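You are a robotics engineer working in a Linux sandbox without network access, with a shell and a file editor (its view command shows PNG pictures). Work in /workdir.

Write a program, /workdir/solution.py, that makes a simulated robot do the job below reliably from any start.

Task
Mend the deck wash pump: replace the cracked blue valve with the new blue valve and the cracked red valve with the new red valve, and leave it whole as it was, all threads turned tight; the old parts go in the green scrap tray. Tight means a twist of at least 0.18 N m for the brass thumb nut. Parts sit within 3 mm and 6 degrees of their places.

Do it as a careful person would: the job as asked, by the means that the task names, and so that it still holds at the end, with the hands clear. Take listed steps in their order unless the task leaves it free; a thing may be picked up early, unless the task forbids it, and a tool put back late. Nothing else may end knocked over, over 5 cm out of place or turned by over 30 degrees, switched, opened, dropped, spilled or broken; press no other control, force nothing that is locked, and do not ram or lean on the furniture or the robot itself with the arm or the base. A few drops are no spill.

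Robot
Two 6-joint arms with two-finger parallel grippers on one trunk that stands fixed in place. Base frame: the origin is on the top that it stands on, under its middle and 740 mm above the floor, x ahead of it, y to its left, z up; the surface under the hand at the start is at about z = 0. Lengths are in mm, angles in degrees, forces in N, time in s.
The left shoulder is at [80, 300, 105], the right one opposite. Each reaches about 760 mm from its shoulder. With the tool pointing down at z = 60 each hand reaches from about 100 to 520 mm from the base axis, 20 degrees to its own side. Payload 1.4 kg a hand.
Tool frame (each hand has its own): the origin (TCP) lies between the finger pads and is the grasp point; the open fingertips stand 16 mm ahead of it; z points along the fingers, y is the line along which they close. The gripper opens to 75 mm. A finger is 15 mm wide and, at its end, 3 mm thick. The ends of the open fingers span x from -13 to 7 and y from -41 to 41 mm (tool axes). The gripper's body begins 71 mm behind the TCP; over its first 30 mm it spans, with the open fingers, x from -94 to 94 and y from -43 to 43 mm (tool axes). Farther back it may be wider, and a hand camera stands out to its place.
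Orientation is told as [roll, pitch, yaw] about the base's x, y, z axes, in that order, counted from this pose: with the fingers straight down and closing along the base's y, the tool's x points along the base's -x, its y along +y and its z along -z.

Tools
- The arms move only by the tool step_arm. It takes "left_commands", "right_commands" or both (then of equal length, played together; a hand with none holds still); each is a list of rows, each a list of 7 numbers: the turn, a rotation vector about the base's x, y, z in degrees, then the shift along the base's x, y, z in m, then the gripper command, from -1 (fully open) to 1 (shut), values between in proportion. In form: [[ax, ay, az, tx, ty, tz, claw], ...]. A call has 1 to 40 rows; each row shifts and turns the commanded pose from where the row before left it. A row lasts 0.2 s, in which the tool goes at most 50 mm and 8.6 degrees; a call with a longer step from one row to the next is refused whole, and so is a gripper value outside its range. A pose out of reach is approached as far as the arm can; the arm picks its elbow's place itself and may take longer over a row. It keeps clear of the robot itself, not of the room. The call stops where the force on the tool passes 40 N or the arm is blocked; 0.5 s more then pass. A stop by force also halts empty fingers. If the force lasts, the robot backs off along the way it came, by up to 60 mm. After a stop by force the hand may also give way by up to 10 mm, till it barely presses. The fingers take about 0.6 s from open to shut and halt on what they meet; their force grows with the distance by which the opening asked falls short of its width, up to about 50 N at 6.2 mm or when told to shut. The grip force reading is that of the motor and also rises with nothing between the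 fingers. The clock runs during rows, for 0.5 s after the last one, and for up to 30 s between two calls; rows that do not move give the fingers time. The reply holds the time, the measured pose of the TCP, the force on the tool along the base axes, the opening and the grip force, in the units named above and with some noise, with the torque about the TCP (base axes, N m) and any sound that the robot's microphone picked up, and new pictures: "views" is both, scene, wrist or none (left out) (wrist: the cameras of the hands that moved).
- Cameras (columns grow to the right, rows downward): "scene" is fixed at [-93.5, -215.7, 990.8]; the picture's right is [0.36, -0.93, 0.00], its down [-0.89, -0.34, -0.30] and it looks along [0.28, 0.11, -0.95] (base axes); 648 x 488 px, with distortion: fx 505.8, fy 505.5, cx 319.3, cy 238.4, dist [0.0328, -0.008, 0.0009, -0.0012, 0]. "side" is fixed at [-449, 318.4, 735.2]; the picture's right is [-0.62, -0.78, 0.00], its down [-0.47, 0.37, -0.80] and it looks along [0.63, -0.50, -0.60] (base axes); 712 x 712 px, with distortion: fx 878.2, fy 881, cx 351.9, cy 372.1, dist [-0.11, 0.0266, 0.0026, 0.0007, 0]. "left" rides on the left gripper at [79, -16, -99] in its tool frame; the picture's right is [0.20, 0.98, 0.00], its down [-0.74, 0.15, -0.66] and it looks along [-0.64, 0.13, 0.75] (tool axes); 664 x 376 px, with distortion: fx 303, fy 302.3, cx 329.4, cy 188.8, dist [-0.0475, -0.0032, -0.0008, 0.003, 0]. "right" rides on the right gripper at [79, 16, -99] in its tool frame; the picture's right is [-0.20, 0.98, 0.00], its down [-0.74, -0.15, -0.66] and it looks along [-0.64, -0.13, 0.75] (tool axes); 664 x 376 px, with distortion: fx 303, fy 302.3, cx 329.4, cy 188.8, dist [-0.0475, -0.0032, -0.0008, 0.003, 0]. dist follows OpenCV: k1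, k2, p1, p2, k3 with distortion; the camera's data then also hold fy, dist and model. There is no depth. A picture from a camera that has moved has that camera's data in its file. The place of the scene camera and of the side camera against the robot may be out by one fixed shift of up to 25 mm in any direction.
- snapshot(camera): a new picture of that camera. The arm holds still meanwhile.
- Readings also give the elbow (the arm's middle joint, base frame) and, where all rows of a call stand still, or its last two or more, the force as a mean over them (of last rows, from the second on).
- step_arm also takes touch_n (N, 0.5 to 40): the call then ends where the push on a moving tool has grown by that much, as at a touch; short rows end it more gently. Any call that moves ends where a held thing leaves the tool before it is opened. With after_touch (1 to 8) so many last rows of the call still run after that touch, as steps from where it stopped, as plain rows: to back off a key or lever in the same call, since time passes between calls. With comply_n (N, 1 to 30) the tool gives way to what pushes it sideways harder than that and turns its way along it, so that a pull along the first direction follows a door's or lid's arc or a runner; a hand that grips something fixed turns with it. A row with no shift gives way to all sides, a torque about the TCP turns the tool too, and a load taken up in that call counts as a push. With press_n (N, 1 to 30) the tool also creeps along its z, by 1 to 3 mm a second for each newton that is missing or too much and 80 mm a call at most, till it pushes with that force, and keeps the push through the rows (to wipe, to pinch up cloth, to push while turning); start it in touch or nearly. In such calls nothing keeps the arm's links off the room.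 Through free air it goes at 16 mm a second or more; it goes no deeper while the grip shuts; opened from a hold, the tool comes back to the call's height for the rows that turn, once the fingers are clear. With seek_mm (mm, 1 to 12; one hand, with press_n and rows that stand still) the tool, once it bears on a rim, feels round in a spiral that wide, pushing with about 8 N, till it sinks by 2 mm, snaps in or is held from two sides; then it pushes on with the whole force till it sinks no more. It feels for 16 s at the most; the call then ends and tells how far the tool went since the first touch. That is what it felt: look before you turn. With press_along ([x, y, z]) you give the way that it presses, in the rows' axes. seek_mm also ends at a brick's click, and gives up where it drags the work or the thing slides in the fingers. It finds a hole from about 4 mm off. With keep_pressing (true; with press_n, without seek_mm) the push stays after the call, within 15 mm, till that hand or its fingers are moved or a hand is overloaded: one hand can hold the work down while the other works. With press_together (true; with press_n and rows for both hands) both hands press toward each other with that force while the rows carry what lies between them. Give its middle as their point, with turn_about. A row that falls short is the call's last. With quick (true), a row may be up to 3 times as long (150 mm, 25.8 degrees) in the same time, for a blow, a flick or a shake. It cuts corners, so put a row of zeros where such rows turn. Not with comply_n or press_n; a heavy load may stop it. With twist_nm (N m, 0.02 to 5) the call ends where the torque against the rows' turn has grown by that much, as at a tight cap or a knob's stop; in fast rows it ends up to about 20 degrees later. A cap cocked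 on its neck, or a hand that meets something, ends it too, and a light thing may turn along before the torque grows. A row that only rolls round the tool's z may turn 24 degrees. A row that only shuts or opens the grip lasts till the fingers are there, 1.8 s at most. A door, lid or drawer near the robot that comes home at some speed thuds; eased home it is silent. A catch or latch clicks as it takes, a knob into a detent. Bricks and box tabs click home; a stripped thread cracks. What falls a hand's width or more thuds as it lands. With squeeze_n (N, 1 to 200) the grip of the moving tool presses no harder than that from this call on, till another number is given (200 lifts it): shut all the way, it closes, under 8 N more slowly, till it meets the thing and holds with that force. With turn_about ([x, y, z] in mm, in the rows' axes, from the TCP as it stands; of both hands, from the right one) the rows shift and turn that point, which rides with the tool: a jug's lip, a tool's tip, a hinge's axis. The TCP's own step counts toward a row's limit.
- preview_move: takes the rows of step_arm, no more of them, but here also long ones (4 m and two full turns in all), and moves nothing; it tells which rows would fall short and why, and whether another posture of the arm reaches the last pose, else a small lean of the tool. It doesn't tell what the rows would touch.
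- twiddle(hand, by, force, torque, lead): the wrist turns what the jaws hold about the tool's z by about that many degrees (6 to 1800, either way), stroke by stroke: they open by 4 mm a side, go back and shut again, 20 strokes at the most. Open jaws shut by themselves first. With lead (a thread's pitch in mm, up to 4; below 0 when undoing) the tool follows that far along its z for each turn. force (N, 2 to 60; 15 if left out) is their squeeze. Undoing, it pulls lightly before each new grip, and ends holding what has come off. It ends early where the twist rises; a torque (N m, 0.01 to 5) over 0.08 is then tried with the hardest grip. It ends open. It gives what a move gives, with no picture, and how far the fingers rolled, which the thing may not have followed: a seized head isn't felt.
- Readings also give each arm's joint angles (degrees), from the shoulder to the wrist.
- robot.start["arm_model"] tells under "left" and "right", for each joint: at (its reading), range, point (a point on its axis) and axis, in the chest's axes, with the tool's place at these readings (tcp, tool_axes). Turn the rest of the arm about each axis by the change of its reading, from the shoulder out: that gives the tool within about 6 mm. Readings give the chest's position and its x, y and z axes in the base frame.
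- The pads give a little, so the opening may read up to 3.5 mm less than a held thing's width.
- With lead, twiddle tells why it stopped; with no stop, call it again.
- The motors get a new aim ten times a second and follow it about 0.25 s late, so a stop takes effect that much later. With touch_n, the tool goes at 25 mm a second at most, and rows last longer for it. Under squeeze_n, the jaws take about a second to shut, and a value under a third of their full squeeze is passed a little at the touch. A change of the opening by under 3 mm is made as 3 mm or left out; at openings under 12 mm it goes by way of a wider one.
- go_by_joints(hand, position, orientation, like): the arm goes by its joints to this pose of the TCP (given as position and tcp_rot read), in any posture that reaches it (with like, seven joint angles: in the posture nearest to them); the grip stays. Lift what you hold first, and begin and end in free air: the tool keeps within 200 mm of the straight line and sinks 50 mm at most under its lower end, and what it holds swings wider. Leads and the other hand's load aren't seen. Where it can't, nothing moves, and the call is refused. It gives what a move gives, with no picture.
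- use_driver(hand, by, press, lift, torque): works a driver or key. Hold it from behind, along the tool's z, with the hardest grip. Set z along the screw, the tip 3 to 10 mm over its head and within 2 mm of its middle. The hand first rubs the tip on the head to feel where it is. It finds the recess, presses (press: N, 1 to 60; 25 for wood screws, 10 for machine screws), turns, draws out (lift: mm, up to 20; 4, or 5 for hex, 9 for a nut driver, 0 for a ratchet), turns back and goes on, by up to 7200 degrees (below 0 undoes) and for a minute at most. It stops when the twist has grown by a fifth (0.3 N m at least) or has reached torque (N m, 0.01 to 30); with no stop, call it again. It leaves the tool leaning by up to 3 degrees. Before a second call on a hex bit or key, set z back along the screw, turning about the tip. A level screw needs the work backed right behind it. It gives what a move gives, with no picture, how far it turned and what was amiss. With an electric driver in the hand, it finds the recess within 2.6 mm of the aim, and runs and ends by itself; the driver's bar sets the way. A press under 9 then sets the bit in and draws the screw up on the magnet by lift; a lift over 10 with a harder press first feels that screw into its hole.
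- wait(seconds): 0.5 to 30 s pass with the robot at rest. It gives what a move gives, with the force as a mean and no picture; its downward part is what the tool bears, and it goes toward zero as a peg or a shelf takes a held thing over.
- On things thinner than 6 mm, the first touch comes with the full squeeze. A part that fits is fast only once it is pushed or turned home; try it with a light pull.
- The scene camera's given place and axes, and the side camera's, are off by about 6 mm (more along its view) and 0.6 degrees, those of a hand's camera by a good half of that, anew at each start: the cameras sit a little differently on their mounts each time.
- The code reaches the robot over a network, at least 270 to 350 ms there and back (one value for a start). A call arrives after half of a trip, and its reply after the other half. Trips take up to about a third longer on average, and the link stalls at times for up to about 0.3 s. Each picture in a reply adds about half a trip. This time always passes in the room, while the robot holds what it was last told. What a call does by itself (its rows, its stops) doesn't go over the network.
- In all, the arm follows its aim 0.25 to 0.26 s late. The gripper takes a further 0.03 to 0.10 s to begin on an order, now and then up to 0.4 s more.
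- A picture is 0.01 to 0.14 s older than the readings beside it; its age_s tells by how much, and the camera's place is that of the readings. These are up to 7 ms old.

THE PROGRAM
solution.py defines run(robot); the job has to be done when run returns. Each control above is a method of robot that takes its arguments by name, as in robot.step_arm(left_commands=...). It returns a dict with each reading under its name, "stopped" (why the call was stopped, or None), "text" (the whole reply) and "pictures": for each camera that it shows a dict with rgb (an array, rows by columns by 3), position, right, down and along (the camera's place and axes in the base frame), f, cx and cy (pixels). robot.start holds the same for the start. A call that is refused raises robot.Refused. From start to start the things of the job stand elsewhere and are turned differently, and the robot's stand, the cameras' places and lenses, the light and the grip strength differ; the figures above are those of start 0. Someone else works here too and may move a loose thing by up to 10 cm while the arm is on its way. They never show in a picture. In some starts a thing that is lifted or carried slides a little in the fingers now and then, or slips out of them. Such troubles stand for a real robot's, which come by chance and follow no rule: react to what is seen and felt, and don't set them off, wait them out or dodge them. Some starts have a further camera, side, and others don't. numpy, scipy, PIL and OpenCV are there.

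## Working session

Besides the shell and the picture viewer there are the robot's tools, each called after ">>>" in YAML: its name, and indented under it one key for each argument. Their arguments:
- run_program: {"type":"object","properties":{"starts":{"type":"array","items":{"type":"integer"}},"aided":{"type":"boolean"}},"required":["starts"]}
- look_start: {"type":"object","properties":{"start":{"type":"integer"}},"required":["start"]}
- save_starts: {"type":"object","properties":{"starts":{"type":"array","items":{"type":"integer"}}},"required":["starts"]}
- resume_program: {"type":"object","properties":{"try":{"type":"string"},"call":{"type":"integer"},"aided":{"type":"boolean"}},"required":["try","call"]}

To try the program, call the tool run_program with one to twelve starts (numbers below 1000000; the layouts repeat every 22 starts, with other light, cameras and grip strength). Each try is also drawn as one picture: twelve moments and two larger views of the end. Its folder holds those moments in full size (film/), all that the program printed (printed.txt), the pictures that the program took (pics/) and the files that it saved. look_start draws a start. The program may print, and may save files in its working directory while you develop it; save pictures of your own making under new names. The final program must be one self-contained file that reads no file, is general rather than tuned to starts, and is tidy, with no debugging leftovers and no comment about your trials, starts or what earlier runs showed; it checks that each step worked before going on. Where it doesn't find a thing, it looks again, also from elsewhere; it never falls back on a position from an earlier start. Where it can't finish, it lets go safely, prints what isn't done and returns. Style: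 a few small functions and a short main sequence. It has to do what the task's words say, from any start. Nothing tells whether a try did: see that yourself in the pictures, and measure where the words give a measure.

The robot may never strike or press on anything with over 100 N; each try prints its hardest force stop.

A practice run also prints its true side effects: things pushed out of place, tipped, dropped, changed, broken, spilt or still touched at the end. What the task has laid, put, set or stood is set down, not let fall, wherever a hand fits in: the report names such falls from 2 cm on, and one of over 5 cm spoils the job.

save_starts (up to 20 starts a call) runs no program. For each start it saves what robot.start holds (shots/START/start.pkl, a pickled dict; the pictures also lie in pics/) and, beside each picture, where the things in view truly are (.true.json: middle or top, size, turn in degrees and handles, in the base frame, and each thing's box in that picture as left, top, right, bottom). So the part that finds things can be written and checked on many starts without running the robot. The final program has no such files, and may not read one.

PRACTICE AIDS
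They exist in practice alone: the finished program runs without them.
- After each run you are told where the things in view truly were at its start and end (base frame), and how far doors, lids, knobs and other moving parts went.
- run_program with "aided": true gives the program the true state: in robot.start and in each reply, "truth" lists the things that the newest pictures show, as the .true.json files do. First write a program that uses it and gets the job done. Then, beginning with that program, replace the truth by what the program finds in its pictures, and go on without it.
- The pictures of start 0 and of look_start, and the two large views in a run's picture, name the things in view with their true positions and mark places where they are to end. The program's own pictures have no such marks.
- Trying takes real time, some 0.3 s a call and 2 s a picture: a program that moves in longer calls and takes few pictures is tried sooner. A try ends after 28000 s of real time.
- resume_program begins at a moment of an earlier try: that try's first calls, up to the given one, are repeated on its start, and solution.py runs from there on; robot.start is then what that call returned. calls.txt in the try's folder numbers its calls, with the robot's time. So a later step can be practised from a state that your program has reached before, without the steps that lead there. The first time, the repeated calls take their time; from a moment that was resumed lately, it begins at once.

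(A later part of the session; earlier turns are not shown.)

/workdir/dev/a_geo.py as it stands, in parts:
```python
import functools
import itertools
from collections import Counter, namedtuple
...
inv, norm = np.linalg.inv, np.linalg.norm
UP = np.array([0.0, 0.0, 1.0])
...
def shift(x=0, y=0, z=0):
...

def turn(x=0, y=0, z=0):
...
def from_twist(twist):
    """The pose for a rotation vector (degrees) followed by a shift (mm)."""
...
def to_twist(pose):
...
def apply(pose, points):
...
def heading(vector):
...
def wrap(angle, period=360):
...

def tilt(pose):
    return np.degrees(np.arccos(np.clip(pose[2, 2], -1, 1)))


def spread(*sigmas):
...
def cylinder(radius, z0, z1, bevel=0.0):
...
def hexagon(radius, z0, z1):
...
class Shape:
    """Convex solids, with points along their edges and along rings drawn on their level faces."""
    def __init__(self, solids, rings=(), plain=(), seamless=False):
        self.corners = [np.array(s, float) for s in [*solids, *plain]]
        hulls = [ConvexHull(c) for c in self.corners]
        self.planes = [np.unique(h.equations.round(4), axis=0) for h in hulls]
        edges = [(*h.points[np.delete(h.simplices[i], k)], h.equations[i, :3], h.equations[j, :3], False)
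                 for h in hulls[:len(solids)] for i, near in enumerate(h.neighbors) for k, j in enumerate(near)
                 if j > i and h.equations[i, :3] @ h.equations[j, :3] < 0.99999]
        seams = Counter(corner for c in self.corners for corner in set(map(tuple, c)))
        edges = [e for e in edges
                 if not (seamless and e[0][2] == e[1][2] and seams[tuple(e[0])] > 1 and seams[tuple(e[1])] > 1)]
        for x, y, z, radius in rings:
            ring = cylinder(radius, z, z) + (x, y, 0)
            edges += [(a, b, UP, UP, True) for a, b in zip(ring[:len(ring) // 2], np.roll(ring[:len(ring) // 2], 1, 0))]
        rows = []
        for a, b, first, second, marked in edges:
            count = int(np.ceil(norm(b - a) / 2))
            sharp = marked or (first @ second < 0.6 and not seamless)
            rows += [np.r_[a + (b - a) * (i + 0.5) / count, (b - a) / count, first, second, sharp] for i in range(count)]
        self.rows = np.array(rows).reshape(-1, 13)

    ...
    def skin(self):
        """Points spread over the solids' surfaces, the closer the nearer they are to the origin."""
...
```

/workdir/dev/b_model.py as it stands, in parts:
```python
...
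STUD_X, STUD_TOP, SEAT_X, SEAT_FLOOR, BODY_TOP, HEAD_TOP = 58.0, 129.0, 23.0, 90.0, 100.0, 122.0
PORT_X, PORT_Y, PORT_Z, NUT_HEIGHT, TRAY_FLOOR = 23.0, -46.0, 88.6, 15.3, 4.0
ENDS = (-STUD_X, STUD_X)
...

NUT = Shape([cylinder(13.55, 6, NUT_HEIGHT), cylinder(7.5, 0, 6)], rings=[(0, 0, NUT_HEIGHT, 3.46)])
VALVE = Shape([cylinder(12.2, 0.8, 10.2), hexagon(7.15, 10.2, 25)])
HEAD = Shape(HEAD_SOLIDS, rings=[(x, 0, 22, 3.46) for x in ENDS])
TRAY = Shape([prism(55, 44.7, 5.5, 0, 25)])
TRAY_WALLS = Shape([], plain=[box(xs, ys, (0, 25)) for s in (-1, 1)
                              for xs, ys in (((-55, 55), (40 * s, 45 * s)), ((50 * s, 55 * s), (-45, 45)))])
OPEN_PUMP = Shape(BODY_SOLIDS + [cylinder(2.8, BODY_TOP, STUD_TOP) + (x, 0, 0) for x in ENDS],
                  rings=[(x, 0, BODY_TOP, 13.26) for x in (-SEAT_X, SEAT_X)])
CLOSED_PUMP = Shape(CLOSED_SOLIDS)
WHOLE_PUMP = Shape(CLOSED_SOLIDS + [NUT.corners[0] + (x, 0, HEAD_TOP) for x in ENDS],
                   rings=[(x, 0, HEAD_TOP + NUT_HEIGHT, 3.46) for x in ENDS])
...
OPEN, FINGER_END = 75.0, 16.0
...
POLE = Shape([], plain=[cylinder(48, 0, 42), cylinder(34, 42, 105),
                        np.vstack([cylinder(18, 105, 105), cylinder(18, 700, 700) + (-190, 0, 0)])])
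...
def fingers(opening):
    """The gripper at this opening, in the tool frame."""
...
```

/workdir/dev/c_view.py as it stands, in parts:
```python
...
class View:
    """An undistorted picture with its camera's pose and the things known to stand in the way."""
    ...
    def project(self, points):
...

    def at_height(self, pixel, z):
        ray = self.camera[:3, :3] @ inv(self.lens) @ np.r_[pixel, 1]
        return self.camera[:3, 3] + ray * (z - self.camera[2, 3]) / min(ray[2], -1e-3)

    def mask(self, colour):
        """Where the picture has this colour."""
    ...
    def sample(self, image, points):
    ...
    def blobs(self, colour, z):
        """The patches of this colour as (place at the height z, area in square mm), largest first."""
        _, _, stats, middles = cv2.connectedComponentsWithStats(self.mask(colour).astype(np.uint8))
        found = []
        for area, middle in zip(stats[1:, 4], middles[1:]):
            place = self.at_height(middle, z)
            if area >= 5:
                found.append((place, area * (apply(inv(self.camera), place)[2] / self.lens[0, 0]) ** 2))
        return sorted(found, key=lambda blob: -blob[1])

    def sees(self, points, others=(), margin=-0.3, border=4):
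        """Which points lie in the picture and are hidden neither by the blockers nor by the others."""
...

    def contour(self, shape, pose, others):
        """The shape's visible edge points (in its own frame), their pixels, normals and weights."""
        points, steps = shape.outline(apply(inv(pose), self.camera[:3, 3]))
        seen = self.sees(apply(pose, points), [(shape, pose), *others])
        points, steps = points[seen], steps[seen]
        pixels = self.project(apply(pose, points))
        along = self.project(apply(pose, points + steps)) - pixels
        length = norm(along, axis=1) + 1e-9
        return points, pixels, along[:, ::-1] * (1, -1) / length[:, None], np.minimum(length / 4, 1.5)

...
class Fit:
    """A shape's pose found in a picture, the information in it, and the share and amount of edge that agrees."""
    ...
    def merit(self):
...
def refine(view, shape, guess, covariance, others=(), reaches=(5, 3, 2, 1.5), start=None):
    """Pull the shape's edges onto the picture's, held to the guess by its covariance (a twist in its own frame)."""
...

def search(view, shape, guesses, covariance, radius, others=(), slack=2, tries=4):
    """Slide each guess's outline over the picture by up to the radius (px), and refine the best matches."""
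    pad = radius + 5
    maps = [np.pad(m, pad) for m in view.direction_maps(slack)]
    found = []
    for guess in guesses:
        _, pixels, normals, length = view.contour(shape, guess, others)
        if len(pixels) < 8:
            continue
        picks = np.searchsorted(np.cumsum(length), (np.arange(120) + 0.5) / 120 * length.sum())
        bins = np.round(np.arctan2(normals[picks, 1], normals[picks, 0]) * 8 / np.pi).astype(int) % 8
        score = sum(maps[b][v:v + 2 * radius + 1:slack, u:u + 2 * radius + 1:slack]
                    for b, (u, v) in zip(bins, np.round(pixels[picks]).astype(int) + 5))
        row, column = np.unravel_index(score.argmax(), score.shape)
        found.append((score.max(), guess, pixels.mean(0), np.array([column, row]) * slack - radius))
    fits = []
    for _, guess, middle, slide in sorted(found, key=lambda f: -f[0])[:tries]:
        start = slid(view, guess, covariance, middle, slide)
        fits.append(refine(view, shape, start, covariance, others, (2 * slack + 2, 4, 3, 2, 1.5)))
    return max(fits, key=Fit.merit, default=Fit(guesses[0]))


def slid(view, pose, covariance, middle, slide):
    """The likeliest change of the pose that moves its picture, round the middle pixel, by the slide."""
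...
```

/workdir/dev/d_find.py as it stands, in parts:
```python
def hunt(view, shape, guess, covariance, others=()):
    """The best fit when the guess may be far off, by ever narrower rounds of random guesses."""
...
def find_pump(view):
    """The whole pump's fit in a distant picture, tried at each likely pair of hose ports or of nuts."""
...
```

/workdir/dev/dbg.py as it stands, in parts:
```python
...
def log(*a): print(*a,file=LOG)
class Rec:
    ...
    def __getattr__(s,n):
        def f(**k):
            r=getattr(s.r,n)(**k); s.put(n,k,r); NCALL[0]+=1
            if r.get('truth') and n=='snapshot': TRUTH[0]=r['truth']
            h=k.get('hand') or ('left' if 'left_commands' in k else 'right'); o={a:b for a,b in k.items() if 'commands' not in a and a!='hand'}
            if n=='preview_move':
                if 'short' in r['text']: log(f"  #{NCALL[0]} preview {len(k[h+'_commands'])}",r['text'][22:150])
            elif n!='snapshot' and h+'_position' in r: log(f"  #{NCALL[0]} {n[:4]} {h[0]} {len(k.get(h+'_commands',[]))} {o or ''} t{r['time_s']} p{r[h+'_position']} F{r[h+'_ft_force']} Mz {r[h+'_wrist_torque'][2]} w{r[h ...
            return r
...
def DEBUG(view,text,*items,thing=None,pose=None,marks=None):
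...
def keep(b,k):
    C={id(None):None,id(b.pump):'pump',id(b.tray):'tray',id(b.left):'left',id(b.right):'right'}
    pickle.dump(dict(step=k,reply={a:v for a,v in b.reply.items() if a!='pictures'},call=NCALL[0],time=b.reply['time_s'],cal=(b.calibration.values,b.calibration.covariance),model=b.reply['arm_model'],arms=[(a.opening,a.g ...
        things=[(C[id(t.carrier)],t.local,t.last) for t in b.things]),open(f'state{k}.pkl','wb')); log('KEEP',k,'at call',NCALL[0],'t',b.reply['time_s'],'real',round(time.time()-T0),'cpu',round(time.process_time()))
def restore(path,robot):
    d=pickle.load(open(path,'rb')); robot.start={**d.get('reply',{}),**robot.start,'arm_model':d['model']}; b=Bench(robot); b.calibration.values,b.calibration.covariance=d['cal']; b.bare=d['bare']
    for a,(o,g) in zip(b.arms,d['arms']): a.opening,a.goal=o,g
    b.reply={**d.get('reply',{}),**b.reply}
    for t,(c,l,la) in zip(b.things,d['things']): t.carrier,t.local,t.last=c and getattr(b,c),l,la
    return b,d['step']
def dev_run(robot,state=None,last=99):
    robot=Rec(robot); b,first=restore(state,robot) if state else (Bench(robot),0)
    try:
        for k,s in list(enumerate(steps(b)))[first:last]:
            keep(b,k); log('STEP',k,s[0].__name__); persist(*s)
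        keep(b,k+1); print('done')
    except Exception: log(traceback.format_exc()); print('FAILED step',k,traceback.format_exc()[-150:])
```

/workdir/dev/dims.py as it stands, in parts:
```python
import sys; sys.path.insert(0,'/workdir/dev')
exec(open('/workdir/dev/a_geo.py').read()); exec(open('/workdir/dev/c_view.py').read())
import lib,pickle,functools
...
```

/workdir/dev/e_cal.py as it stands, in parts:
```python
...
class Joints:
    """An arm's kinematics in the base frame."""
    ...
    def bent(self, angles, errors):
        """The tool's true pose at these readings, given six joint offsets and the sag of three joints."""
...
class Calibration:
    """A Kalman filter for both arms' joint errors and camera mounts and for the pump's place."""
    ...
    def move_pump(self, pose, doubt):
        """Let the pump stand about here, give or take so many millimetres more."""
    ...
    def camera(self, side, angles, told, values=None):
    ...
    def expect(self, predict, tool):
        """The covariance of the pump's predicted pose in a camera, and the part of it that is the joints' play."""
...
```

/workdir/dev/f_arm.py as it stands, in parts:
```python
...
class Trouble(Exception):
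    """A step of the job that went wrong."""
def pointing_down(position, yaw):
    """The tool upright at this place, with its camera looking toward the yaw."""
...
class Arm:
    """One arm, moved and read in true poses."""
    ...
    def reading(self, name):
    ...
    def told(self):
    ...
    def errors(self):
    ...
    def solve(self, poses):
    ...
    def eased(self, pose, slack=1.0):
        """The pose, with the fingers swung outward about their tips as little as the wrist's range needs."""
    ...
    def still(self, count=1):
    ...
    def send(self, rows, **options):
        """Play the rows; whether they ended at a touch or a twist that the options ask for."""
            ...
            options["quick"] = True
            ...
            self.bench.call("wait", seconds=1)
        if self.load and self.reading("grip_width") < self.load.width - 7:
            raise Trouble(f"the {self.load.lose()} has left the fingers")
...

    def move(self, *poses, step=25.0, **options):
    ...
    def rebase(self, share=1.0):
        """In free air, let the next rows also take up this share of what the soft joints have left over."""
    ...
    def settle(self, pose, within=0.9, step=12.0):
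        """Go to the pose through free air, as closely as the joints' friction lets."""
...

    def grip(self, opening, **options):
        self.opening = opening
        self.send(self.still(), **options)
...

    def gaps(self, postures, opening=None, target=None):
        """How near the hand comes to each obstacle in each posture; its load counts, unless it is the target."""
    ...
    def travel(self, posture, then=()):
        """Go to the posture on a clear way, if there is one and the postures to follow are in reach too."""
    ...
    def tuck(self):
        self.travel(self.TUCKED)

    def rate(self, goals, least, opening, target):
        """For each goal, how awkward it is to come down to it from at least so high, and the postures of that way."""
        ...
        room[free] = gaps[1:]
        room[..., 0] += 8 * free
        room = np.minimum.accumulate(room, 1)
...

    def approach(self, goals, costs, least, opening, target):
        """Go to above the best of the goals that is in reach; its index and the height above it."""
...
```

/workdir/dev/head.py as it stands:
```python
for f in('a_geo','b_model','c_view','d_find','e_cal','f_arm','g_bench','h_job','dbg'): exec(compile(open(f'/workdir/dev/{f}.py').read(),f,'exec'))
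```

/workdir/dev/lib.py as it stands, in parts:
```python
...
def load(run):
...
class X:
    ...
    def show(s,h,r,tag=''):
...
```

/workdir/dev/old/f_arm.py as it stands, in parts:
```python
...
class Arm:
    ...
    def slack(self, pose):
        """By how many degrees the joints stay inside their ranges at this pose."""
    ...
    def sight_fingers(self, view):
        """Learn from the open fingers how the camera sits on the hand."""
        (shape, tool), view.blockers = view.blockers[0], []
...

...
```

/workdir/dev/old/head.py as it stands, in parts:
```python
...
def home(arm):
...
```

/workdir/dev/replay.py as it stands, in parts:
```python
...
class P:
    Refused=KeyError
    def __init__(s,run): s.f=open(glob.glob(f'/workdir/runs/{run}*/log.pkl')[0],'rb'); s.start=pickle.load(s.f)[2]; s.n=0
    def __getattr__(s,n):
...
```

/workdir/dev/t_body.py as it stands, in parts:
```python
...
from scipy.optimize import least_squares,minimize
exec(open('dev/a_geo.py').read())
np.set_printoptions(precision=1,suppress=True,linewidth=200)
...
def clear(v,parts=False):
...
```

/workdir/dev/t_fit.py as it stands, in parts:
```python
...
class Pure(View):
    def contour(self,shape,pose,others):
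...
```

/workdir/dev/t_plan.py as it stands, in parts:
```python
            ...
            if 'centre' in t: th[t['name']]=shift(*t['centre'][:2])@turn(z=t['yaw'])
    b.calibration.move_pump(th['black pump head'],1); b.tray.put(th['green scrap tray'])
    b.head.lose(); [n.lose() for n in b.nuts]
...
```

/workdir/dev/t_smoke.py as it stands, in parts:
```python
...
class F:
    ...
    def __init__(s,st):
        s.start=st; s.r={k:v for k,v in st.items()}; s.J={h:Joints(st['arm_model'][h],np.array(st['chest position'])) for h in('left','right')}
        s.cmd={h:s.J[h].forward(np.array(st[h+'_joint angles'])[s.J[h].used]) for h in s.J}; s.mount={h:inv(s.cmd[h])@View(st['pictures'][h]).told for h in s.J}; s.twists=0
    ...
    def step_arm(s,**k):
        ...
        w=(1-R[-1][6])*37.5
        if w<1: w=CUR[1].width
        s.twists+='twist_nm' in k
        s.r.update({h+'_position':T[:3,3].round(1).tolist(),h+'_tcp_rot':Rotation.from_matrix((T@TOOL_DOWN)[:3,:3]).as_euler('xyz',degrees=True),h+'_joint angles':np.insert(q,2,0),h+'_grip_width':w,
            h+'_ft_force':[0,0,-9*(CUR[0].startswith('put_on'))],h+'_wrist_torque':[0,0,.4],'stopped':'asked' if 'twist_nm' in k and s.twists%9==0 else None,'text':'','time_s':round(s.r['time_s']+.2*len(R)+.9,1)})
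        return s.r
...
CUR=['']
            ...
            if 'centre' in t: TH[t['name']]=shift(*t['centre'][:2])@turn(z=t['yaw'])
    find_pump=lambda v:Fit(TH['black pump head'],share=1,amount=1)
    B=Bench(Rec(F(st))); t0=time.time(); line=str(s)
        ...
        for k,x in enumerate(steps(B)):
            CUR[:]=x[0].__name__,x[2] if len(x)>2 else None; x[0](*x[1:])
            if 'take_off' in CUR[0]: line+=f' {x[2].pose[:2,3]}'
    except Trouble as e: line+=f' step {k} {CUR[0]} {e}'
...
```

```bash
cd /workdir; sed -i "s|{run}\*/log.pkl|{run}/log.pkl|" dev/replay.py; sed -i "s|{run}\*/log.pkl|{run}*/log.pkl' if '_' not in run else f'/workdir/runs/{run}/log.pkl|" dev/lib.py; python3 dev/replay.py 017_start1 & cat > dev/t_mask.py <<'E'
import os,sys,glob,copy; os.chdir('/tmp/off'); exec(open('/workdir/dev/head.py').read())
COL=lambda n:'green' if 'tray' in n else 'blue' if 'blue' in n else 'red' if 'red' in n else 'brass' if 'nut' in n else 'grey'
SHP=lambda n:TRAY if 'tray' in n else VALVE if 'valve' in n else NUT if 'nut' in n else HEAD
out=[]
for a in sys.argv[1:]:
    r,n=a.split(':'); c=[c for c in pickle.load(open(f'/workdir/cases/017_start{r}.pkl','rb')) if c['call']==int(n)]; c=([x for x in c if 'tray' in x['name']] or c)[0]
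    view=View(c['picture']); view.camera=c['camera']; sh=SHP(c['name']); g=c['guesses'][0]
    mid=view.project(apply(g,(0,0,10))); size=130 if sh is TRAY else 76; z=300/size
    A=np.array([[z,0,150-z*mid[0]],[0,z,150-z*mid[1]]]); im=cv2.warpAffine((255*(view.rgb/255.)**.6).astype(np.uint8),A,(300,300),flags=cv2.INTER_CUBIC)
    m=cv2.warpAffine(view.mask(COL(c['name'])).astype(np.uint8)*150,A,(300,300),flags=cv2.INTER_NEAREST); m=np.dstack([m]*3)
    if sh is not TRAY:
      for u,v in view.contour(sh,g,[])[1]@A[:,:2].T+A[:,2]: cv2.circle(m,(int(u),int(v)),1,(0,255,0),-1); cv2.circle(im,(int(u),int(v)),0,(0,255,0),-1)
    out.append(np.vstack([im,m]))
cv2.imwrite('/workdir/view/m.png',np.vstack([np.hstack(out[:6]),np.hstack(out[6:])])[...,::-1])
E
python3 dev/t_mask.py 10:172 10:174 10:195 10:202 5:170 5:172 5:192 5:199 7:260 7:266 7:31 5:31; wait
```

```text
017_start1 37 240
```

View /workdir/view/m.png

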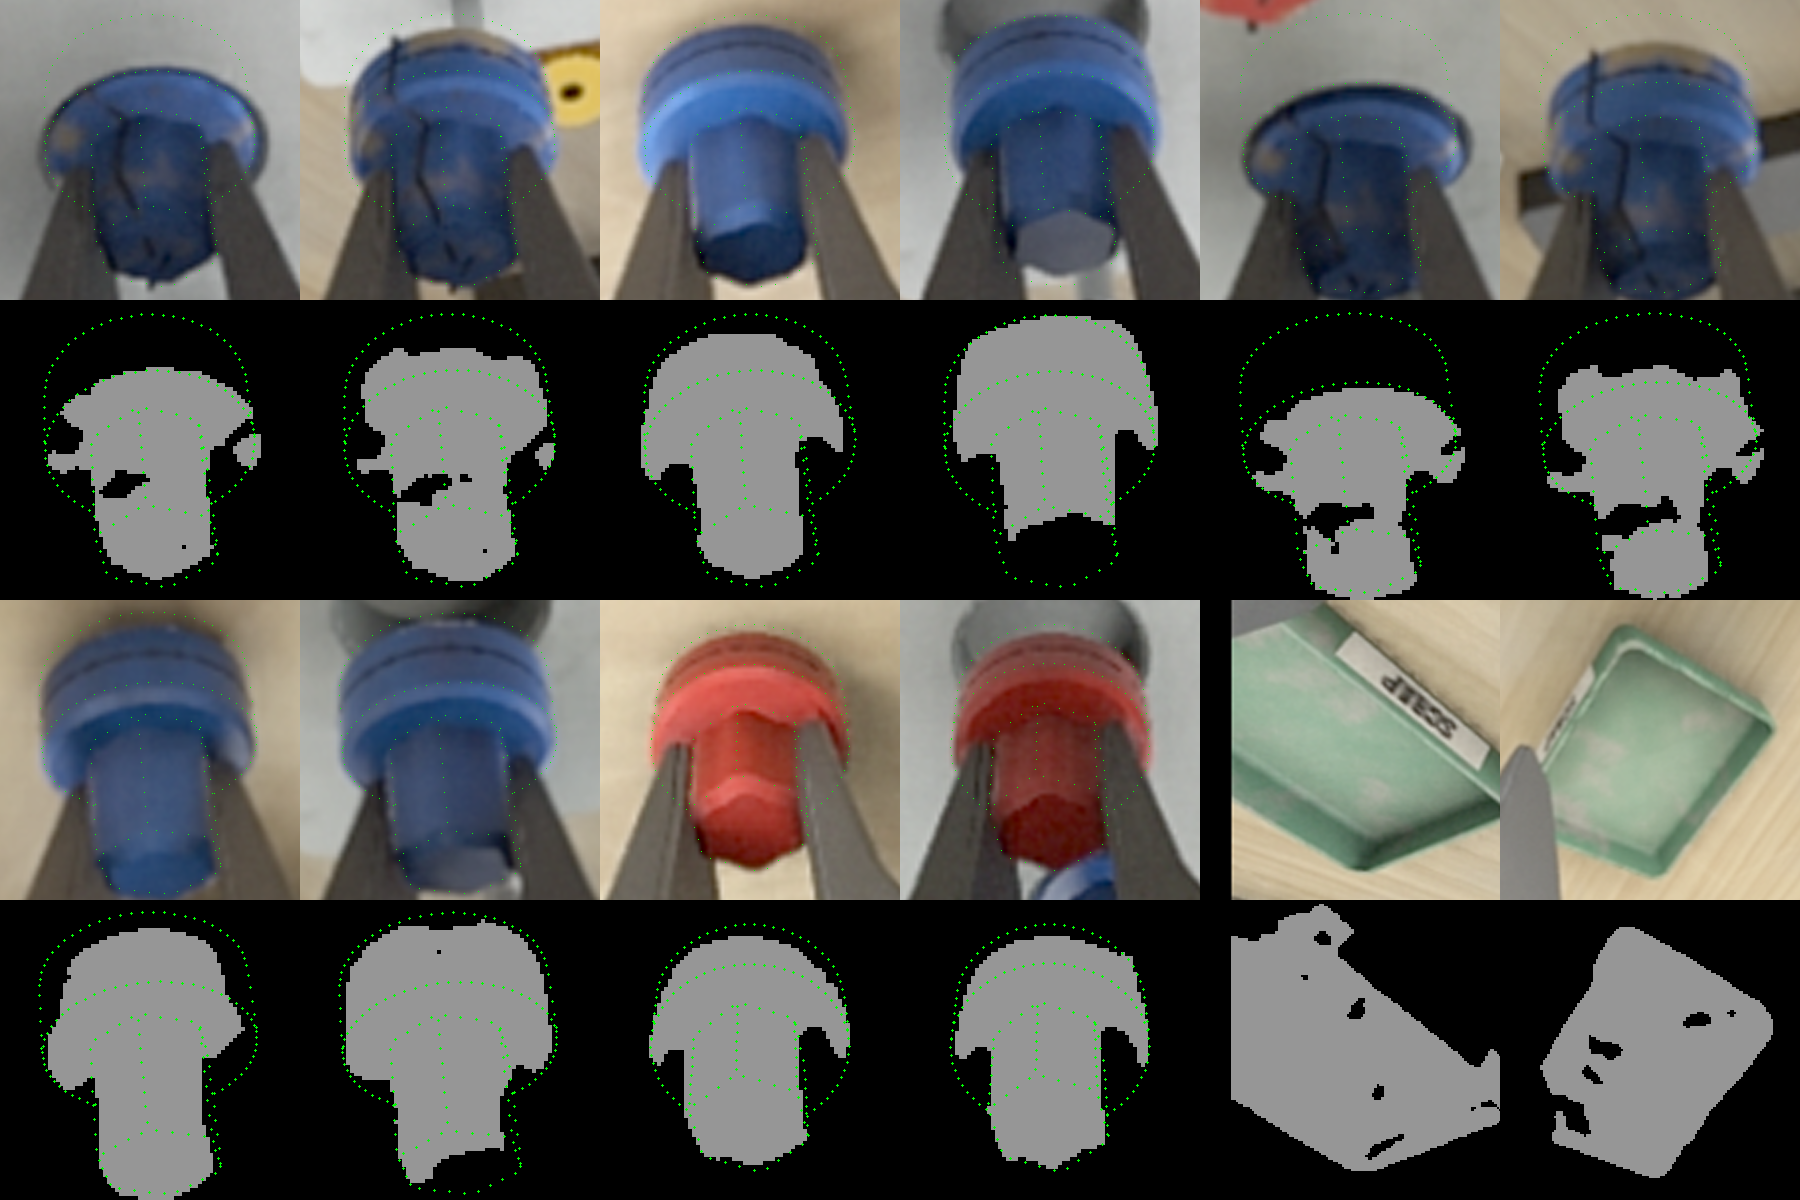

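```bash
cd /workdir; cat > dev/t_valve.py <<'E'
import os,sys,glob,copy; os.chdir('/tmp/off'); exec(open('/workdir/dev/head.py').read())
C=[]
for f in sorted(glob.glob('/workdir/cases/*.pkl')):
    held=None; k=0
    for c in pickle.load(open(f,'rb')):
        if 'new' not in c['name'] or c['who'][0]=='discover': continue
        view=View(c['picture']); view.camera=c['camera']; view.blockers=[(fingers(round(c['width'])),c['tool'])]
        if c['who'][0]=='sight_load':
            if c['who'][1]=='close_on': held=inv(c['tool'])@c['guesses'][0]; k=0
            k+=1
            if k<4: C.append((1,view,c['tool']@held,[]))
        elif c['fit'] is not None and c['fit'][2,3]<50: C.append((0,view,c['fit'],[]))
print(len(C),sum(c[0] for c in C))
def ev(p):
    sh=Shape([cylinder(p[0],p[1],p[2]),hexagon(p[3],p[2],p[4])]); o=[]
    for h,v,g,ot in C:
        f=refine(v,sh,g,spread(.02,.02,.02 if h else 3,3,3,.02),ot,(4,3,2,1.5)); o.append((h,f.share,*(inv(v.camera)[:3,:3]@(f.pose-g)[:3,3])))
    o=np.array(o); return o[:,1].mean(),o
p=np.array([12.2,.8,10.2,7.15,25]); best,o=ev(p); print(best,o[o[:,0]==0].mean(0),o[o[:,0]==1].mean(0))
for st in (.6,.3,.3,.15):
    for i in range(5):
        for s in(-1,1):
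            q=p.copy(); q[i]+=s*st; b,oo=ev(q)
            if b>best: best,p,o=b,q,oo
    print(p,best,o[o[:,0]==0].mean(0),o[o[:,0]==1].mean(0),o[o[:,0]==1].std(0),flush=True)
E
python3 dev/t_valve.py; python3 - <<'E'
import pickle
m=pickle.load(open('/workdir/shots/0/start.pkl','rb'))['arm_model']['right']; print(m['range'])
E
awk '/STEP 8/,0' runs/017_start1/out.txt | sed -n '1,60p' | cut -c1-250 | grep -v "^  #.*step r [0-9]*  t" | head -40
```

```text
29 16
0.39649294366422877 [ 0.    0.47 -0.   -0.   -0.01] [ 1.    0.34 -0.36  0.37  0.58]
[12.2   1.4   9.6   7.15 24.4 ] 0.4887705199317414 [0.   0.54 0.01 0.18 0.26] [ 1.    0.45 -0.34  0.37  0.5 ] [0.   0.11 0.36 0.3  0.6 ]
[12.2   1.4   9.6   7.15 24.1 ] 0.49231773574346166 [0.   0.54 0.02 0.19 0.28] [ 1.    0.45 -0.33  0.37  0.51] [0.   0.11 0.36 0.3  0.6 ]
[12.2   1.4   9.6   7.15 24.1 ] 0.49231773574346166 [0.   0.54 0.02 0.19 0.28] [ 1.    0.45 -0.33  0.37  0.51] [0.   0.11 0.36 0.3  0.6 ]
[12.2   1.55  9.6   7.15 24.1 ] 0.4937070945555424 [0.   0.55 0.01 0.18 0.26] [ 1.    0.45 -0.34  0.33  0.44] [0.   0.12 0.36 0.3  0.61]
[[-148.0, 173.0], [-88.0, 118.0], [0.0, 0.0], [2.0, 175.0], [-88.0, 88.0], [2.0, 178.0], [-118.0, 118.0]]
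STEP 8 mount
[d047 #186] new blue valve 0.53 31 col 1.00 d [ 0.08 -0.04  5.64  4.75  7.26  0.03] true [55.0, -108.0, 13.0] y-88 t0 err [ 9.   6.5 -0.5]
[d048 #189] new blue valve 0.35 35 col 1.00 d [ 0.1  -0.1  10.54  2.35 -0.97  0.06] true [55.0, -108.0, 13.0] y-88 t0 err [11.5  7.  -0.4]
  #193 step r 6 {'touch_n': 8} t406.4 p[64.2, -114.9, 26.2] F[0.3, -0.4, 0.3] Mz -0.01 w29.6 
  #194 step r 1 {'squeeze_n': 30} t408.3 p[63.6, -115.2, 25.8] F[-0.5, 0.3, 0.0] Mz -0.01 w10.4 
[d049 #195] new blue valve 0.22 19 col 0.99 d [ 0.    0.   -0.   -1.74 -1.44 -3.2 ] true [49.0, -113.0, 13.0] y-92 t1 err [16.7  9.9 -3.7]
  #197 wait r 0 {'seconds': 1} t411.6 p[63.7, -114.2, 28.1] F[0.5, -0.6, -0.8] Mz 0.0 w0.0 
TROUBLE the new blue valve has left the fingers
[d050 #202] bare [0.11 0.24]
[d051 #202] new blue valve 0.47 24 col 1.00 d [ -0.01  -0.01 -14.7    2.24  -0.7   -0.01] true [36.0, -123.0, 13.0] y-73 t0 err [ 7.7  2.3 -0.5]
[d052 #206] new blue valve 0.51 41 col 1.00 d [ 0.18 -0.12 -1.07 -0.12  2.02 -0.01] true [36.0, -123.0, 13.0] y-73 t0 err [ 8.1  4.3 -0.5]
[d053 #209] new blue valve 0.44 41 col 1.00 d [ 0.16 -0.13  4.05 -0.7   0.26 -0.02] true [36.0, -123.0, 13.0] y-73 t0 err [ 7.5  4.7 -0.5]
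  #211 step r 6 {'touch_n': 8} t434.2 p[42.5, -129.5, 30.7] F[0.5, 0.0, 0.4] Mz -0.03 w30.3 
  #212 step r 1 {'squeeze_n': 30} t436.4 p[42.4, -129.3, 30.0] F[1.4, -0.4, 0.9] Mz 0.02 w12.7 
[d054 #213] new blue valve 0.29 19 col 0.99 d [ 0.   -0.   -0.    0.47 -0.07  0.22] true [36.0, -124.0, 13.0] y-73 t1 err [ 8.   5.5 -0.3]
[d055 #215] new blue valve 0.32 22 col 0.94 d [-0.   -0.    0.    0.88 -0.11  0.43] true [32.0, -121.0, 147.0] y-73 t0 err [10.2  3.4  0.5]
[d056 #219] pump right 0.52 112 [-0.11 -0.01 -0.85  1.38 -2.02 -0.65]
[d057 #219] new blue valve 0.29 19 col 1.00 d [-0.    0.   -0.    0.13  0.79  0.63] true [167.0, -1.0, 125.0] y-27 t0 err [ 6.2  6.3 -1.8]
TROUBLE the new blue valve and the pump cannot both be seen
[d058 #220] new blue valve 0.29 19 col 1.00 d [-0.    0.   -0.    0.04  0.86  0.63] true [167.0, -1.0, 125.0] y-27 t0 err [ 6.1  6.3 -1.8]
[d059 #225] pump right 0.55 127 [-0.08 -0.05 -0.8   0.59 -0.89  0.1 ]
[d060 #225] new blue valve 0.32 20 col 1.00 d [-0.    0.   -0.    0.29  0.89  0.79] true [166.0, 0.0, 125.0] y-27 t0 err [ 6.6  6.1 -1.9]
line up new blue valve [ 0.09 -0.1   1.11 -0.03  1.23  6.53]
[d061 #229] pump right 0.58 145 [-0.17 -0.05 -0.55  0.21 -0.38  0.2 ]
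[d062 #229] new blue valve 0.26 17 col 1.00 d [-0.    0.   -0.    0.   -0.25 -0.17] true [165.0, -1.0, 117.0] y-28 t0 err [ 7.8  5.8 -1.2]
TROUBLE the new blue valve and the pump cannot both be seen
[d063 #230] new blue valve 0.26 17 col 1.00 d [-0.    0.   -0.    0.01 -0.24 -0.17] true [165.0, -1.0, 117.0] y-28 t0 err [ 7.8  5.8 -1.2]
[d064 #235] pump right 0.50 111 [-0.04 -0.15 -0.45 -0.37  0.39 -0.47]
[d065 #235] new blue valve 0.27 17 col 1.00 d [-0.    0.   -0.   -0.29 -0.28 -0.37] true [166.0, 0.0, 126.0] y-28 t1 err [ 7.9  5.7 -2.2]
TROUBLE the new blue valve and the pump cannot both be seen
[d066 #236] new blue valve 0.29 19 col 1.00 d [-0.    0.   -0.   -0.19 -0.2  -0.25] true [166.0, 0.0, 126.0] y-28 t1 err [ 7.9  5.8 -2.1]
```

```bash
cd /workdir; awk '/STEP 8/,0' runs/017_start1/out.txt | sed -n '2,20p' | cut -c1-250; python3 dev/mont.py 3 0.48 runs/017_start1/dbg/d04{7,8,9}.jpg runs/017_start1/dbg/d05{1,3,6}.jpg
```

```text
  #183 step r 18  t392.8 p[59.3, -123.9, 162.2] F[1.0, -0.1, -0.3] Mz 0.01 w29.6 
  #184 step r 6  t394.8 p[63.6, -127.5, 101.4] F[-0.8, 0.1, 0.2] Mz -0.02 w29.6 
  #185 step r 2  t395.9 p[61.0, -124.0, 103.0] F[1.5, -0.9, -0.5] Mz 0.01 w29.6 
[d047 #186] new blue valve 0.53 31 col 1.00 d [ 0.08 -0.04  5.64  4.75  7.26  0.03] true [55.0, -108.0, 13.0] y-88 t0 err [ 9.   6.5 -0.5]
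  #187 step r 6  t398.8 p[60.1, -115.0, 49.7] F[-0.1, -0.9, 0.5] Mz -0.01 w29.6 
  #188 step r 2  t400.0 p[62.1, -115.0, 48.0] F[-1.6, 0.1, -0.7] Mz 0.01 w29.6 
[d048 #189] new blue valve 0.35 35 col 1.00 d [ 0.1  -0.1  10.54  2.35 -0.97  0.06] true [55.0, -108.0, 13.0] y-88 t0 err [11.5  7.  -0.4]
  #190 step r 2  t402.0 p[64.9, -115.1, 43.4] F[-1.0, 0.1, 0.0] Mz -0.02 w29.6 
  #191 step r 2  t403.2 p[64.9, -115.1, 43.4] F[-0.6, 1.4, 0.1] Mz 0.01 w29.6 
  #192 step r 2  t404.4 p[64.5, -114.9, 43.7] F[-0.6, 1.3, 0.3] Mz -0.04 w29.6 
  #193 step r 6 {'touch_n': 8} t406.4 p[64.2, -114.9, 26.2] F[0.3, -0.4, 0.3] Mz -0.01 w29.6 
  #194 step r 1 {'squeeze_n': 30} t408.3 p[63.6, -115.2, 25.8] F[-0.5, 0.3, 0.0] Mz -0.01 w10.4 
[d049 #195] new blue valve 0.22 19 col 0.99 d [ 0.    0.   -0.   -1.74 -1.44 -3.2 ] true [49.0, -113.0, 13.0] y-92 t1 err [16.7  9.9 -3.7]
  #196 step r 15  t409.8 p[63.6, -114.2, 28.2] F[0.3, -0.7, -1.0] Mz 0.03 w0.0 stopped in row 1 (right hand): the held thing left the tool; the commanded pose is now the measured one
  #197 wait r 0 {'seconds': 1} t411.6 p[63.7, -114.2, 28.1] F[0.5, -0.6, -0.8] Mz 0.0 w0.0 
TROUBLE the new blue valve has left the fingers
  #198 step r 1  t413.4 p[63.9, -114.2, 28.1] F[-0.2, 0.1, 0.2] Mz 0.01 w75.0 
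  #201 step r 18  t419.3 p[15.8, -86.1, 203.6] F[-0.6, 0.0, -0.3] Mz 0.02 w75.0 
[d050 #202] bare [0.11 0.24]
```

View /workdir/view/m.png

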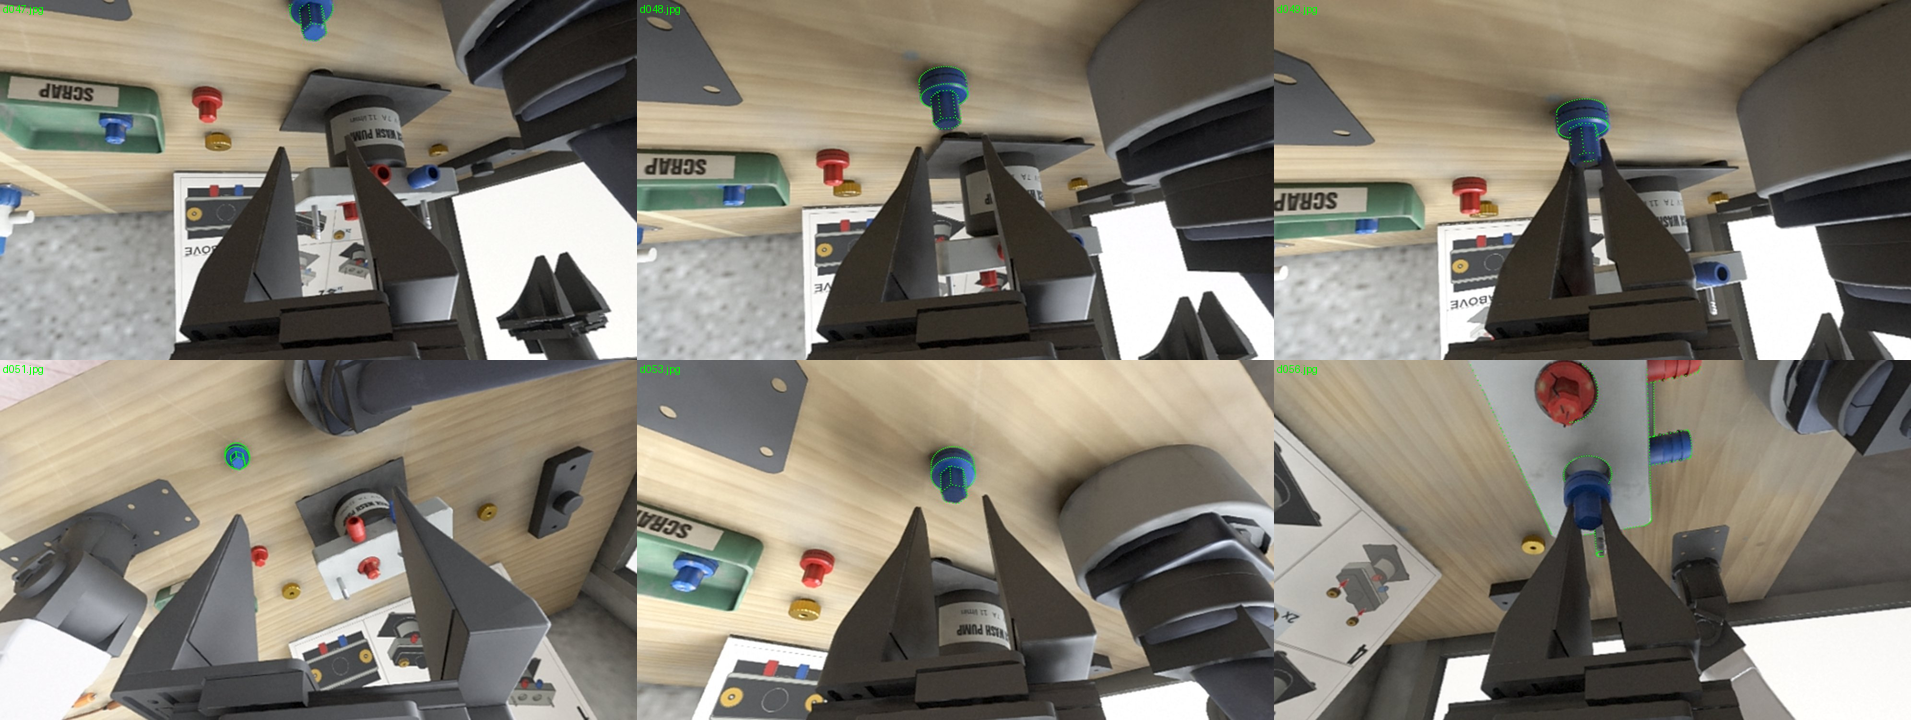

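```bash
cd /workdir; cat > dev/t_track.py <<'E'
import sys; sys.path.insert(0,'/workdir/dev')
import lib,numpy as np
name=sys.argv[1]
for run in sys.argv[2:]:
    last=None; out=[]
    for i,(n,k,r) in enumerate(lib.load(run)):
        t=[(t['centre'],t['yaw'],t['tilt']) for t in r.get('truth') or [] if name in t['name'] and 'centre' in t]
        if t and t!=last and n in('snapshot','start'): out.append(f'#{i} {t}'); last=t
    print(run,' '.join(out).replace('.0','').replace(', ',','))
E
python3 dev/t_track.py "wash pump" 017_start1 017_start7 017_start5; grep KEEP runs/017_start1/out.txt | cut -c1-30 | tr '\n' ';'
```

```text
017_start1 #0 [([164,-21,65],-89,0)] #65 [([163,-21,65],-90,0)] #114 [([164,-20,65],-91,0)]
017_start7 #0 [([159,-32,65],-96,0)] #68 [([158,-32,65],-97,0)]
017_start5 #0 [([159,18,65],-108,0)]
KEEP 0 at call 0 t 0.0 real 0 ;KEEP 1 at call 26 t 53.6 real ;KEEP 2 at call 34 t 68.1 real ;KEEP 3 at call 74 t 173.6 real;KEEP 4 at call 76 t 176.6 real;KEEP 5 at call 123 t 293.1 rea;KEEP 6 at call 155 t 346.4 rea;KEEP 7 at call 157 t 348.4 rea;KEEP 8 at call 181 t 386.7 rea;
```

```bash
cd /workdir; mkdir -p dev/old2; cp dev/[a-h]_*.py dev/dbg.py dev/old2/; python3 - <<'E'
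import sys; sys.path.insert(0,'dev'); from sub import sub
sub('dev/b_model.py',("VALVE = Shape([cylinder(12.2, 0.8, 10.2), hexagon(7.15, 10.2, 25)])","VALVE = Shape([cylinder(12.2, 1.4, 9.6), hexagon(7.15, 9.6, 24.2)])"),
("cylinder(7.5, 0, 6)], rings=[(0, 0, NUT_HEIGHT, 3.46)])","cylinder(7.5, 0, 6)], rings=[(0, 0, NUT_HEIGHT, 3.46), (0, 0, 0, 3.46)])"))
sub('dev/a_geo.py',
("edges += [(a, b, UP, UP, True) for a, b in zip(","facing = UP if z > 0 else -UP\n            edges += [(a, b, facing, facing, True) for a, b in zip("),
("""def tilt(pose):
""","""def yaw_of(pose):
    return heading(pose[:, 1]) - 90


def tilt(pose):
"""))
sub('dev/c_view.py',
("""    def contour(self, shape, pose, others):
""","""    def overlap(self, shape, pose, coloured, others):
        \"\"\"How well (0 to 1) the shape's picture and the coloured patch there agree, where both can be seen.\"\"\"
        drawn = np.zeros(coloured.shape, np.uint8)
        for corners in shape.corners:
            pixels = np.clip(self.project(apply(pose, corners)), -2000, 2000)
            cv2.fillConvexPoly(drawn, cv2.convexHull(pixels.round().astype(np.int32)), 1)
        size = np.sqrt(drawn.sum())
        rows, columns = (k[::int(size ** 2 / 600) + 1] for k in np.nonzero(cv2.dilate(drawn, np.ones((int(size / 2) + 1,) * 2))))
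        seen = self.sees(self.at_height(np.c_[columns, rows], apply(pose, shape.skin)[:, 2].mean()), others)
        drawn, coloured = drawn[rows, columns][seen] > 0, coloured[rows, columns][seen]
        return (drawn & coloured).sum() / ((drawn | coloured).sum() + 5)

    def contour(self, shape, pose, others):
"""),
("""    def at_height(self, pixel, z):
        ray = self.camera[:3, :3] @ inv(self.lens) @ np.r_[pixel, 1]
        return self.camera[:3, 3] + ray * (z - self.camera[2, 3]) / min(ray[2], -1e-3)
""","""    def at_height(self, pixels, z):
        rays = np.c_[pixels, np.ones(len(pixels))] @ (self.camera[:3, :3] @ inv(self.lens)).T
        return self.camera[:3, 3] + rays * (z - self.camera[2, 3]) / np.minimum(rays[:, 2:], -1e-3)
"""),
("""        found = []
        for area, middle in zip(stats[1:, 4], middles[1:]):
            place = self.at_height(middle, z)
            if area >= 5:
                found.append((place, area * (apply(inv(self.camera), place)[2] / self.lens[0, 0]) ** 2))
        return sorted(found, key=lambda blob: -blob[1])
""","""        kept = 1 + np.flatnonzero(stats[1:, 4] >= 5)
        places = self.at_height(middles[kept], z)
        return zip(places, stats[kept, 4] * (apply(inv(self.camera), places)[:, 2] / self.lens[0, 0]) ** 2)
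"""),
("area in square mm), largest first.","area in square mm)."),
("others=(), slack=2, tries=4):","others=(), slack=2, tries=4, judge=Fit.merit):"),
("return max(fits, key=Fit.merit, default=Fit(guesses[0]))","return max(fits, key=judge, default=Fit(guesses[0]))"))
sub('dev/f_arm.py',("room[..., 0] += 8 * free","room[..., 0] += 4 * free"),("self.load.width - 7","self.load.grip.width - 7"))
E
cat > dev/g_bench.py <<'E'
# ---------------------------------------------------------------- keeping track of the things

# A grip: the height of its middle on the thing, that of the fingertips over the ground, widths (mm) and force (N).
Grip = namedtuple("Grip", "middle tips width opening squeeze")
# A kind: its distinct yaws, the tilts at which it can lie, the heights over its home at which it can rest,
# the height over its home at which it enters, and its grips when it stands and when it has toppled.
Kind = namedtuple("Kind", "shape bulk height yaws tilts perches entry grips", defaults=((), (), 0, ()))
NUT_KIND = Kind(NUT, NUT, NUT_HEIGHT, (0,), (45, 90, 180), (5.7,), 7,
                (Grip(10.6, 2.5, 27, 42, 25), Grip(10.6, 2.5, 27, 46, 25)))
VALVE_KIND = Kind(VALVE, VALVE, 25, (0, -15, 15, 30), (90, 110, 180), (0,), 10,
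                  (Grip(20, 13.2, 12.4, 30, 30), Grip(5.5, 2.5, 24.4, 44, 25)))
HEAD_KIND = Kind(HEAD, HEAD, 40, range(-90, 90, 15), (), (0, 15, 29), 29, (Grip(33, 25, 33, 52, 45),))
TRAY_KIND = Kind(TRAY, TRAY_WALLS, 25, range(-90, 90, 15))
TABLE = np.array([(x, y, 0.0) for x in range(-150, 400, 10) for y in range(-520, 520, 10)])


class Thing:
    """A loose thing, with its pose on what carries it: the pump, the tray, a hand, or the table (None)."""

    def __init__(self, name, kind, colour, carrier=None, home=None):
        self.__dict__.update(kind._asdict())
        self.name, self.colour, self.carrier, self.home = name, colour, carrier, home
        self.local = home if carrier else None
        self.last = self.grip = None

    @property
    def pose(self):
        return self.local if self.carrier is None else self.carrier.pose @ self.local

    @property
    def middle(self):
        return apply(self.pose, self.height / 2 * UP)

    @property
    def toppled(self):
        return tilt(self.pose) > 25

    @property
    def at_home(self):
        miss = (self.local - self.home)[:3, 3] if isinstance(self.carrier, Pump) else np.full(3, np.inf)
        return norm(miss[:2]) < 3 and abs(miss[2]) < 3.5

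    def laid(self, angle):
        """Its pose when it rests on the ground at this tilt, with its middle over the origin."""
        pose = turn(y=angle) @ shift(z=-self.height / 2)
        return shift(z=-apply(pose, self.shape.skin)[:, 2].min() if angle else self.height / 2) @ pose

    def put(self, pose, carrier=None):
        self.carrier, self.local = carrier, pose if carrier is None else inv(carrier.pose) @ pose

    def lose(self):
        self.last, self.carrier, self.local = self.pose, None, None
        return self.name


class Pump:
    name, bulk, carrier = "pump", OPEN_PUMP, None

    def __init__(self, calibration):
        self.calibration = calibration

    @property
    def pose(self):
        return self.calibration.pump()

    def doubt(self, millimetres):
        self.calibration.move_pump(self.pose, millimetres)


class Bench:
    """The robot and all that it knows of the things before it."""

    def __init__(self, robot):
        self.robot, self.reply = robot, dict(robot.start)
        chest = np.array(self.reply["chest position"])
        self.calibration = Calibration({s: Joints(self.reply["arm_model"][s], chest) for s in ("right", "left")})
        self.right, self.left = self.arms = Arm(self, "right"), Arm(self, "left")
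        self.pump, self.tray = Pump(self.calibration), Thing("scrap tray", TRAY_KIND, "green")
        self.head = Thing("pump head", HEAD_KIND, "grey", self.pump, shift(z=BODY_TOP))
        self.nuts = [Thing("thumb nut", NUT_KIND, "brass", self.pump, shift(x, 0, HEAD_TOP)) for x in ENDS]
        self.old = [Thing(f"cracked {colour} valve", VALVE_KIND, colour, self.pump, shift(x, 0, SEAT_FLOOR))
                    for colour, x in (("blue", -SEAT_X), ("red", SEAT_X))]
        self.new = [Thing(f"new {valve.colour} valve", VALVE_KIND, valve.colour, home=valve.home) for valve in self.old]
        self.things = [self.tray, self.head, *self.nuts, *self.old, *self.new]
        self.bare = np.zeros(len(TABLE), bool)

    def call(self, tool, **arguments):
        reply = getattr(self.robot, tool)(**arguments)
        self.reply.update(reply)
        return reply

    def known(self, *but):
        return [thing for thing in self.things if thing not in but and thing.pose is not None]

    def scenery(self, *but):
        """The solids and poses of all things whose place is known."""
        return [(thing.bulk, thing.pose) for thing in [self.pump] * (self.pump not in but) + self.known(*but)]

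    def shelves(self):
        """The level faces onto which a small thing can fall: their pose and half sizes, and whether it is the tray."""
        faces = [(self.pump, 8.6, (69, 52)), (self.pump, BODY_TOP, (74, 34)), (self.head, 22, (74, 28)), (self.tray, TRAY_FLOOR, (50, 40))]
        return [(thing.pose @ shift(z=z), half, thing is self.tray) for thing, z, half in faces if thing.pose is not None]

    def pump_as_it_stands(self):
        """The pump's shape, and the things that are part of it."""
        if not self.head.at_home:
            return OPEN_PUMP, []
        if all(nut.carrier is self.pump and nut.local[2, 3] < HEAD_TOP + 0.5 for nut in self.nuts):
            return WHOLE_PUMP, [self.head, *self.nuts, *self.old, *self.new]
        return CLOSED_PUMP, [self.head]


# ---------------------------------------------------------------- looking

def aim(arm, view):
    view.camera = arm.bench.calibration.camera(arm.side, arm.angles, view.told)
    view.blockers = [(fingers(round(arm.reading("grip_width"))), arm.pose), (POLE, np.eye(4))]
    return view


def snapshot(arm):
    return aim(arm, View(arm.bench.call("snapshot", camera=arm.side)["pictures"][arm.side]))


def sight_fingers(arm, view):
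    """Learn from the open fingers how the camera sits on the hand."""
    calibration, (shape, tool) = arm.bench.calibration, view.blockers.pop(0)
    fit = search(view, shape, [tool], spread(0.3, 0.3, 0.3, 3, 3, 3), 22, tries=1)
    if fit.share > 0.45:
        calibration.add(lambda values: inv(view.told @ from_twist(calibration.errors(arm.side, values)[9:])) @ arm.told,
                        inv(view.camera) @ fit.pose, inv(fit.information) + spread(0.2, 0.2, 0.2, 0.4, 0.2, 0.4))
    DEBUG(view, f"fingers {fit.share:.2f}")
    aim(arm, view)


def sight_pump(arm, view, wide=False):
    """The pump's fit in this picture, which also refines the calibration; None if it isn't seen."""
    def predict(values):
        return inv(calibration.camera(arm.side, arm.angles, view.told, values)) @ calibration.pump(values)

    bench, calibration = arm.bench, arm.bench.calibration
    shape, parts = bench.pump_as_it_stands()
    others, (covariance, play) = bench.scenery(bench.pump, *parts), calibration.expect(predict, arm.pose)
    if wide:
        fit = hunt(view, shape, bench.pump.pose, covariance, others)
    else:
        fit = search(view, shape, [bench.pump.pose], 2 * covariance + spread(0, 0, 0.3, 1, 1, 0), 12, others)
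    DEBUG(view, f"pump {arm.side} {fit.share:.2f} {fit.amount:.0f} {to_twist(inv(arm.pose) @ bench.pump.pose @ inv(fit.pose) @ arm.pose)}", (shape, fit.pose), *others)
    if fit.share < (0.4 if wide else 0.3) or fit.amount < 30:
        return None
    seen = inv(view.camera) @ fit.pose
    calibration.add(predict, seen, inv(fit.information + 1e-4 * np.eye(6)) + play)
    aim(arm, view)
    return view.camera @ seen


def see_pump(arm, view):
    """The pump's pose as seen in this picture; if it is not there, it is looked for anew."""
    seen = sight_pump(arm, view)
    if seen is None:
        arm.rise(25)
        arm.bench.pump.doubt(35)
        calibrate(arm, 2)
        raise Trouble("the pump is not where it was")
    return seen


def fit_thing(view, thing, guesses, freedom, doubt, others):
    """The thing's fit within about so many millimetres of the guesses; None unless its edges and its colour agree."""
    def agreement(fit):
        return 1 if thing.shape is HEAD else view.overlap(thing.shape, fit.pose, coloured, others)

    coloured = view.mask(thing.colour) | (thing.shape is NUT) & (view.smooth[..., :2].min(2) > 240)
    radius = int(doubt * view.lens[0, 0] / norm(guesses[0][:3, 3] - view.camera[:3, 3])) + 2
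    fit = search(view, thing.shape, guesses, freedom, radius, others, tries=min(len(guesses), 24),
                 judge=lambda fit: np.sqrt(fit.merit()) * agreement(fit) ** 2)
    overlap = agreement(fit)
    DEBUG(view, f"{thing.name} {fit.share:.2f} {fit.amount:.0f} col {overlap:.2f} t{tilt(fit.pose):.0f} d {(fit.pose - guesses[0])[:3, 3]}", (thing.shape, fit.pose), *others, thing=thing, pose=fit.pose)
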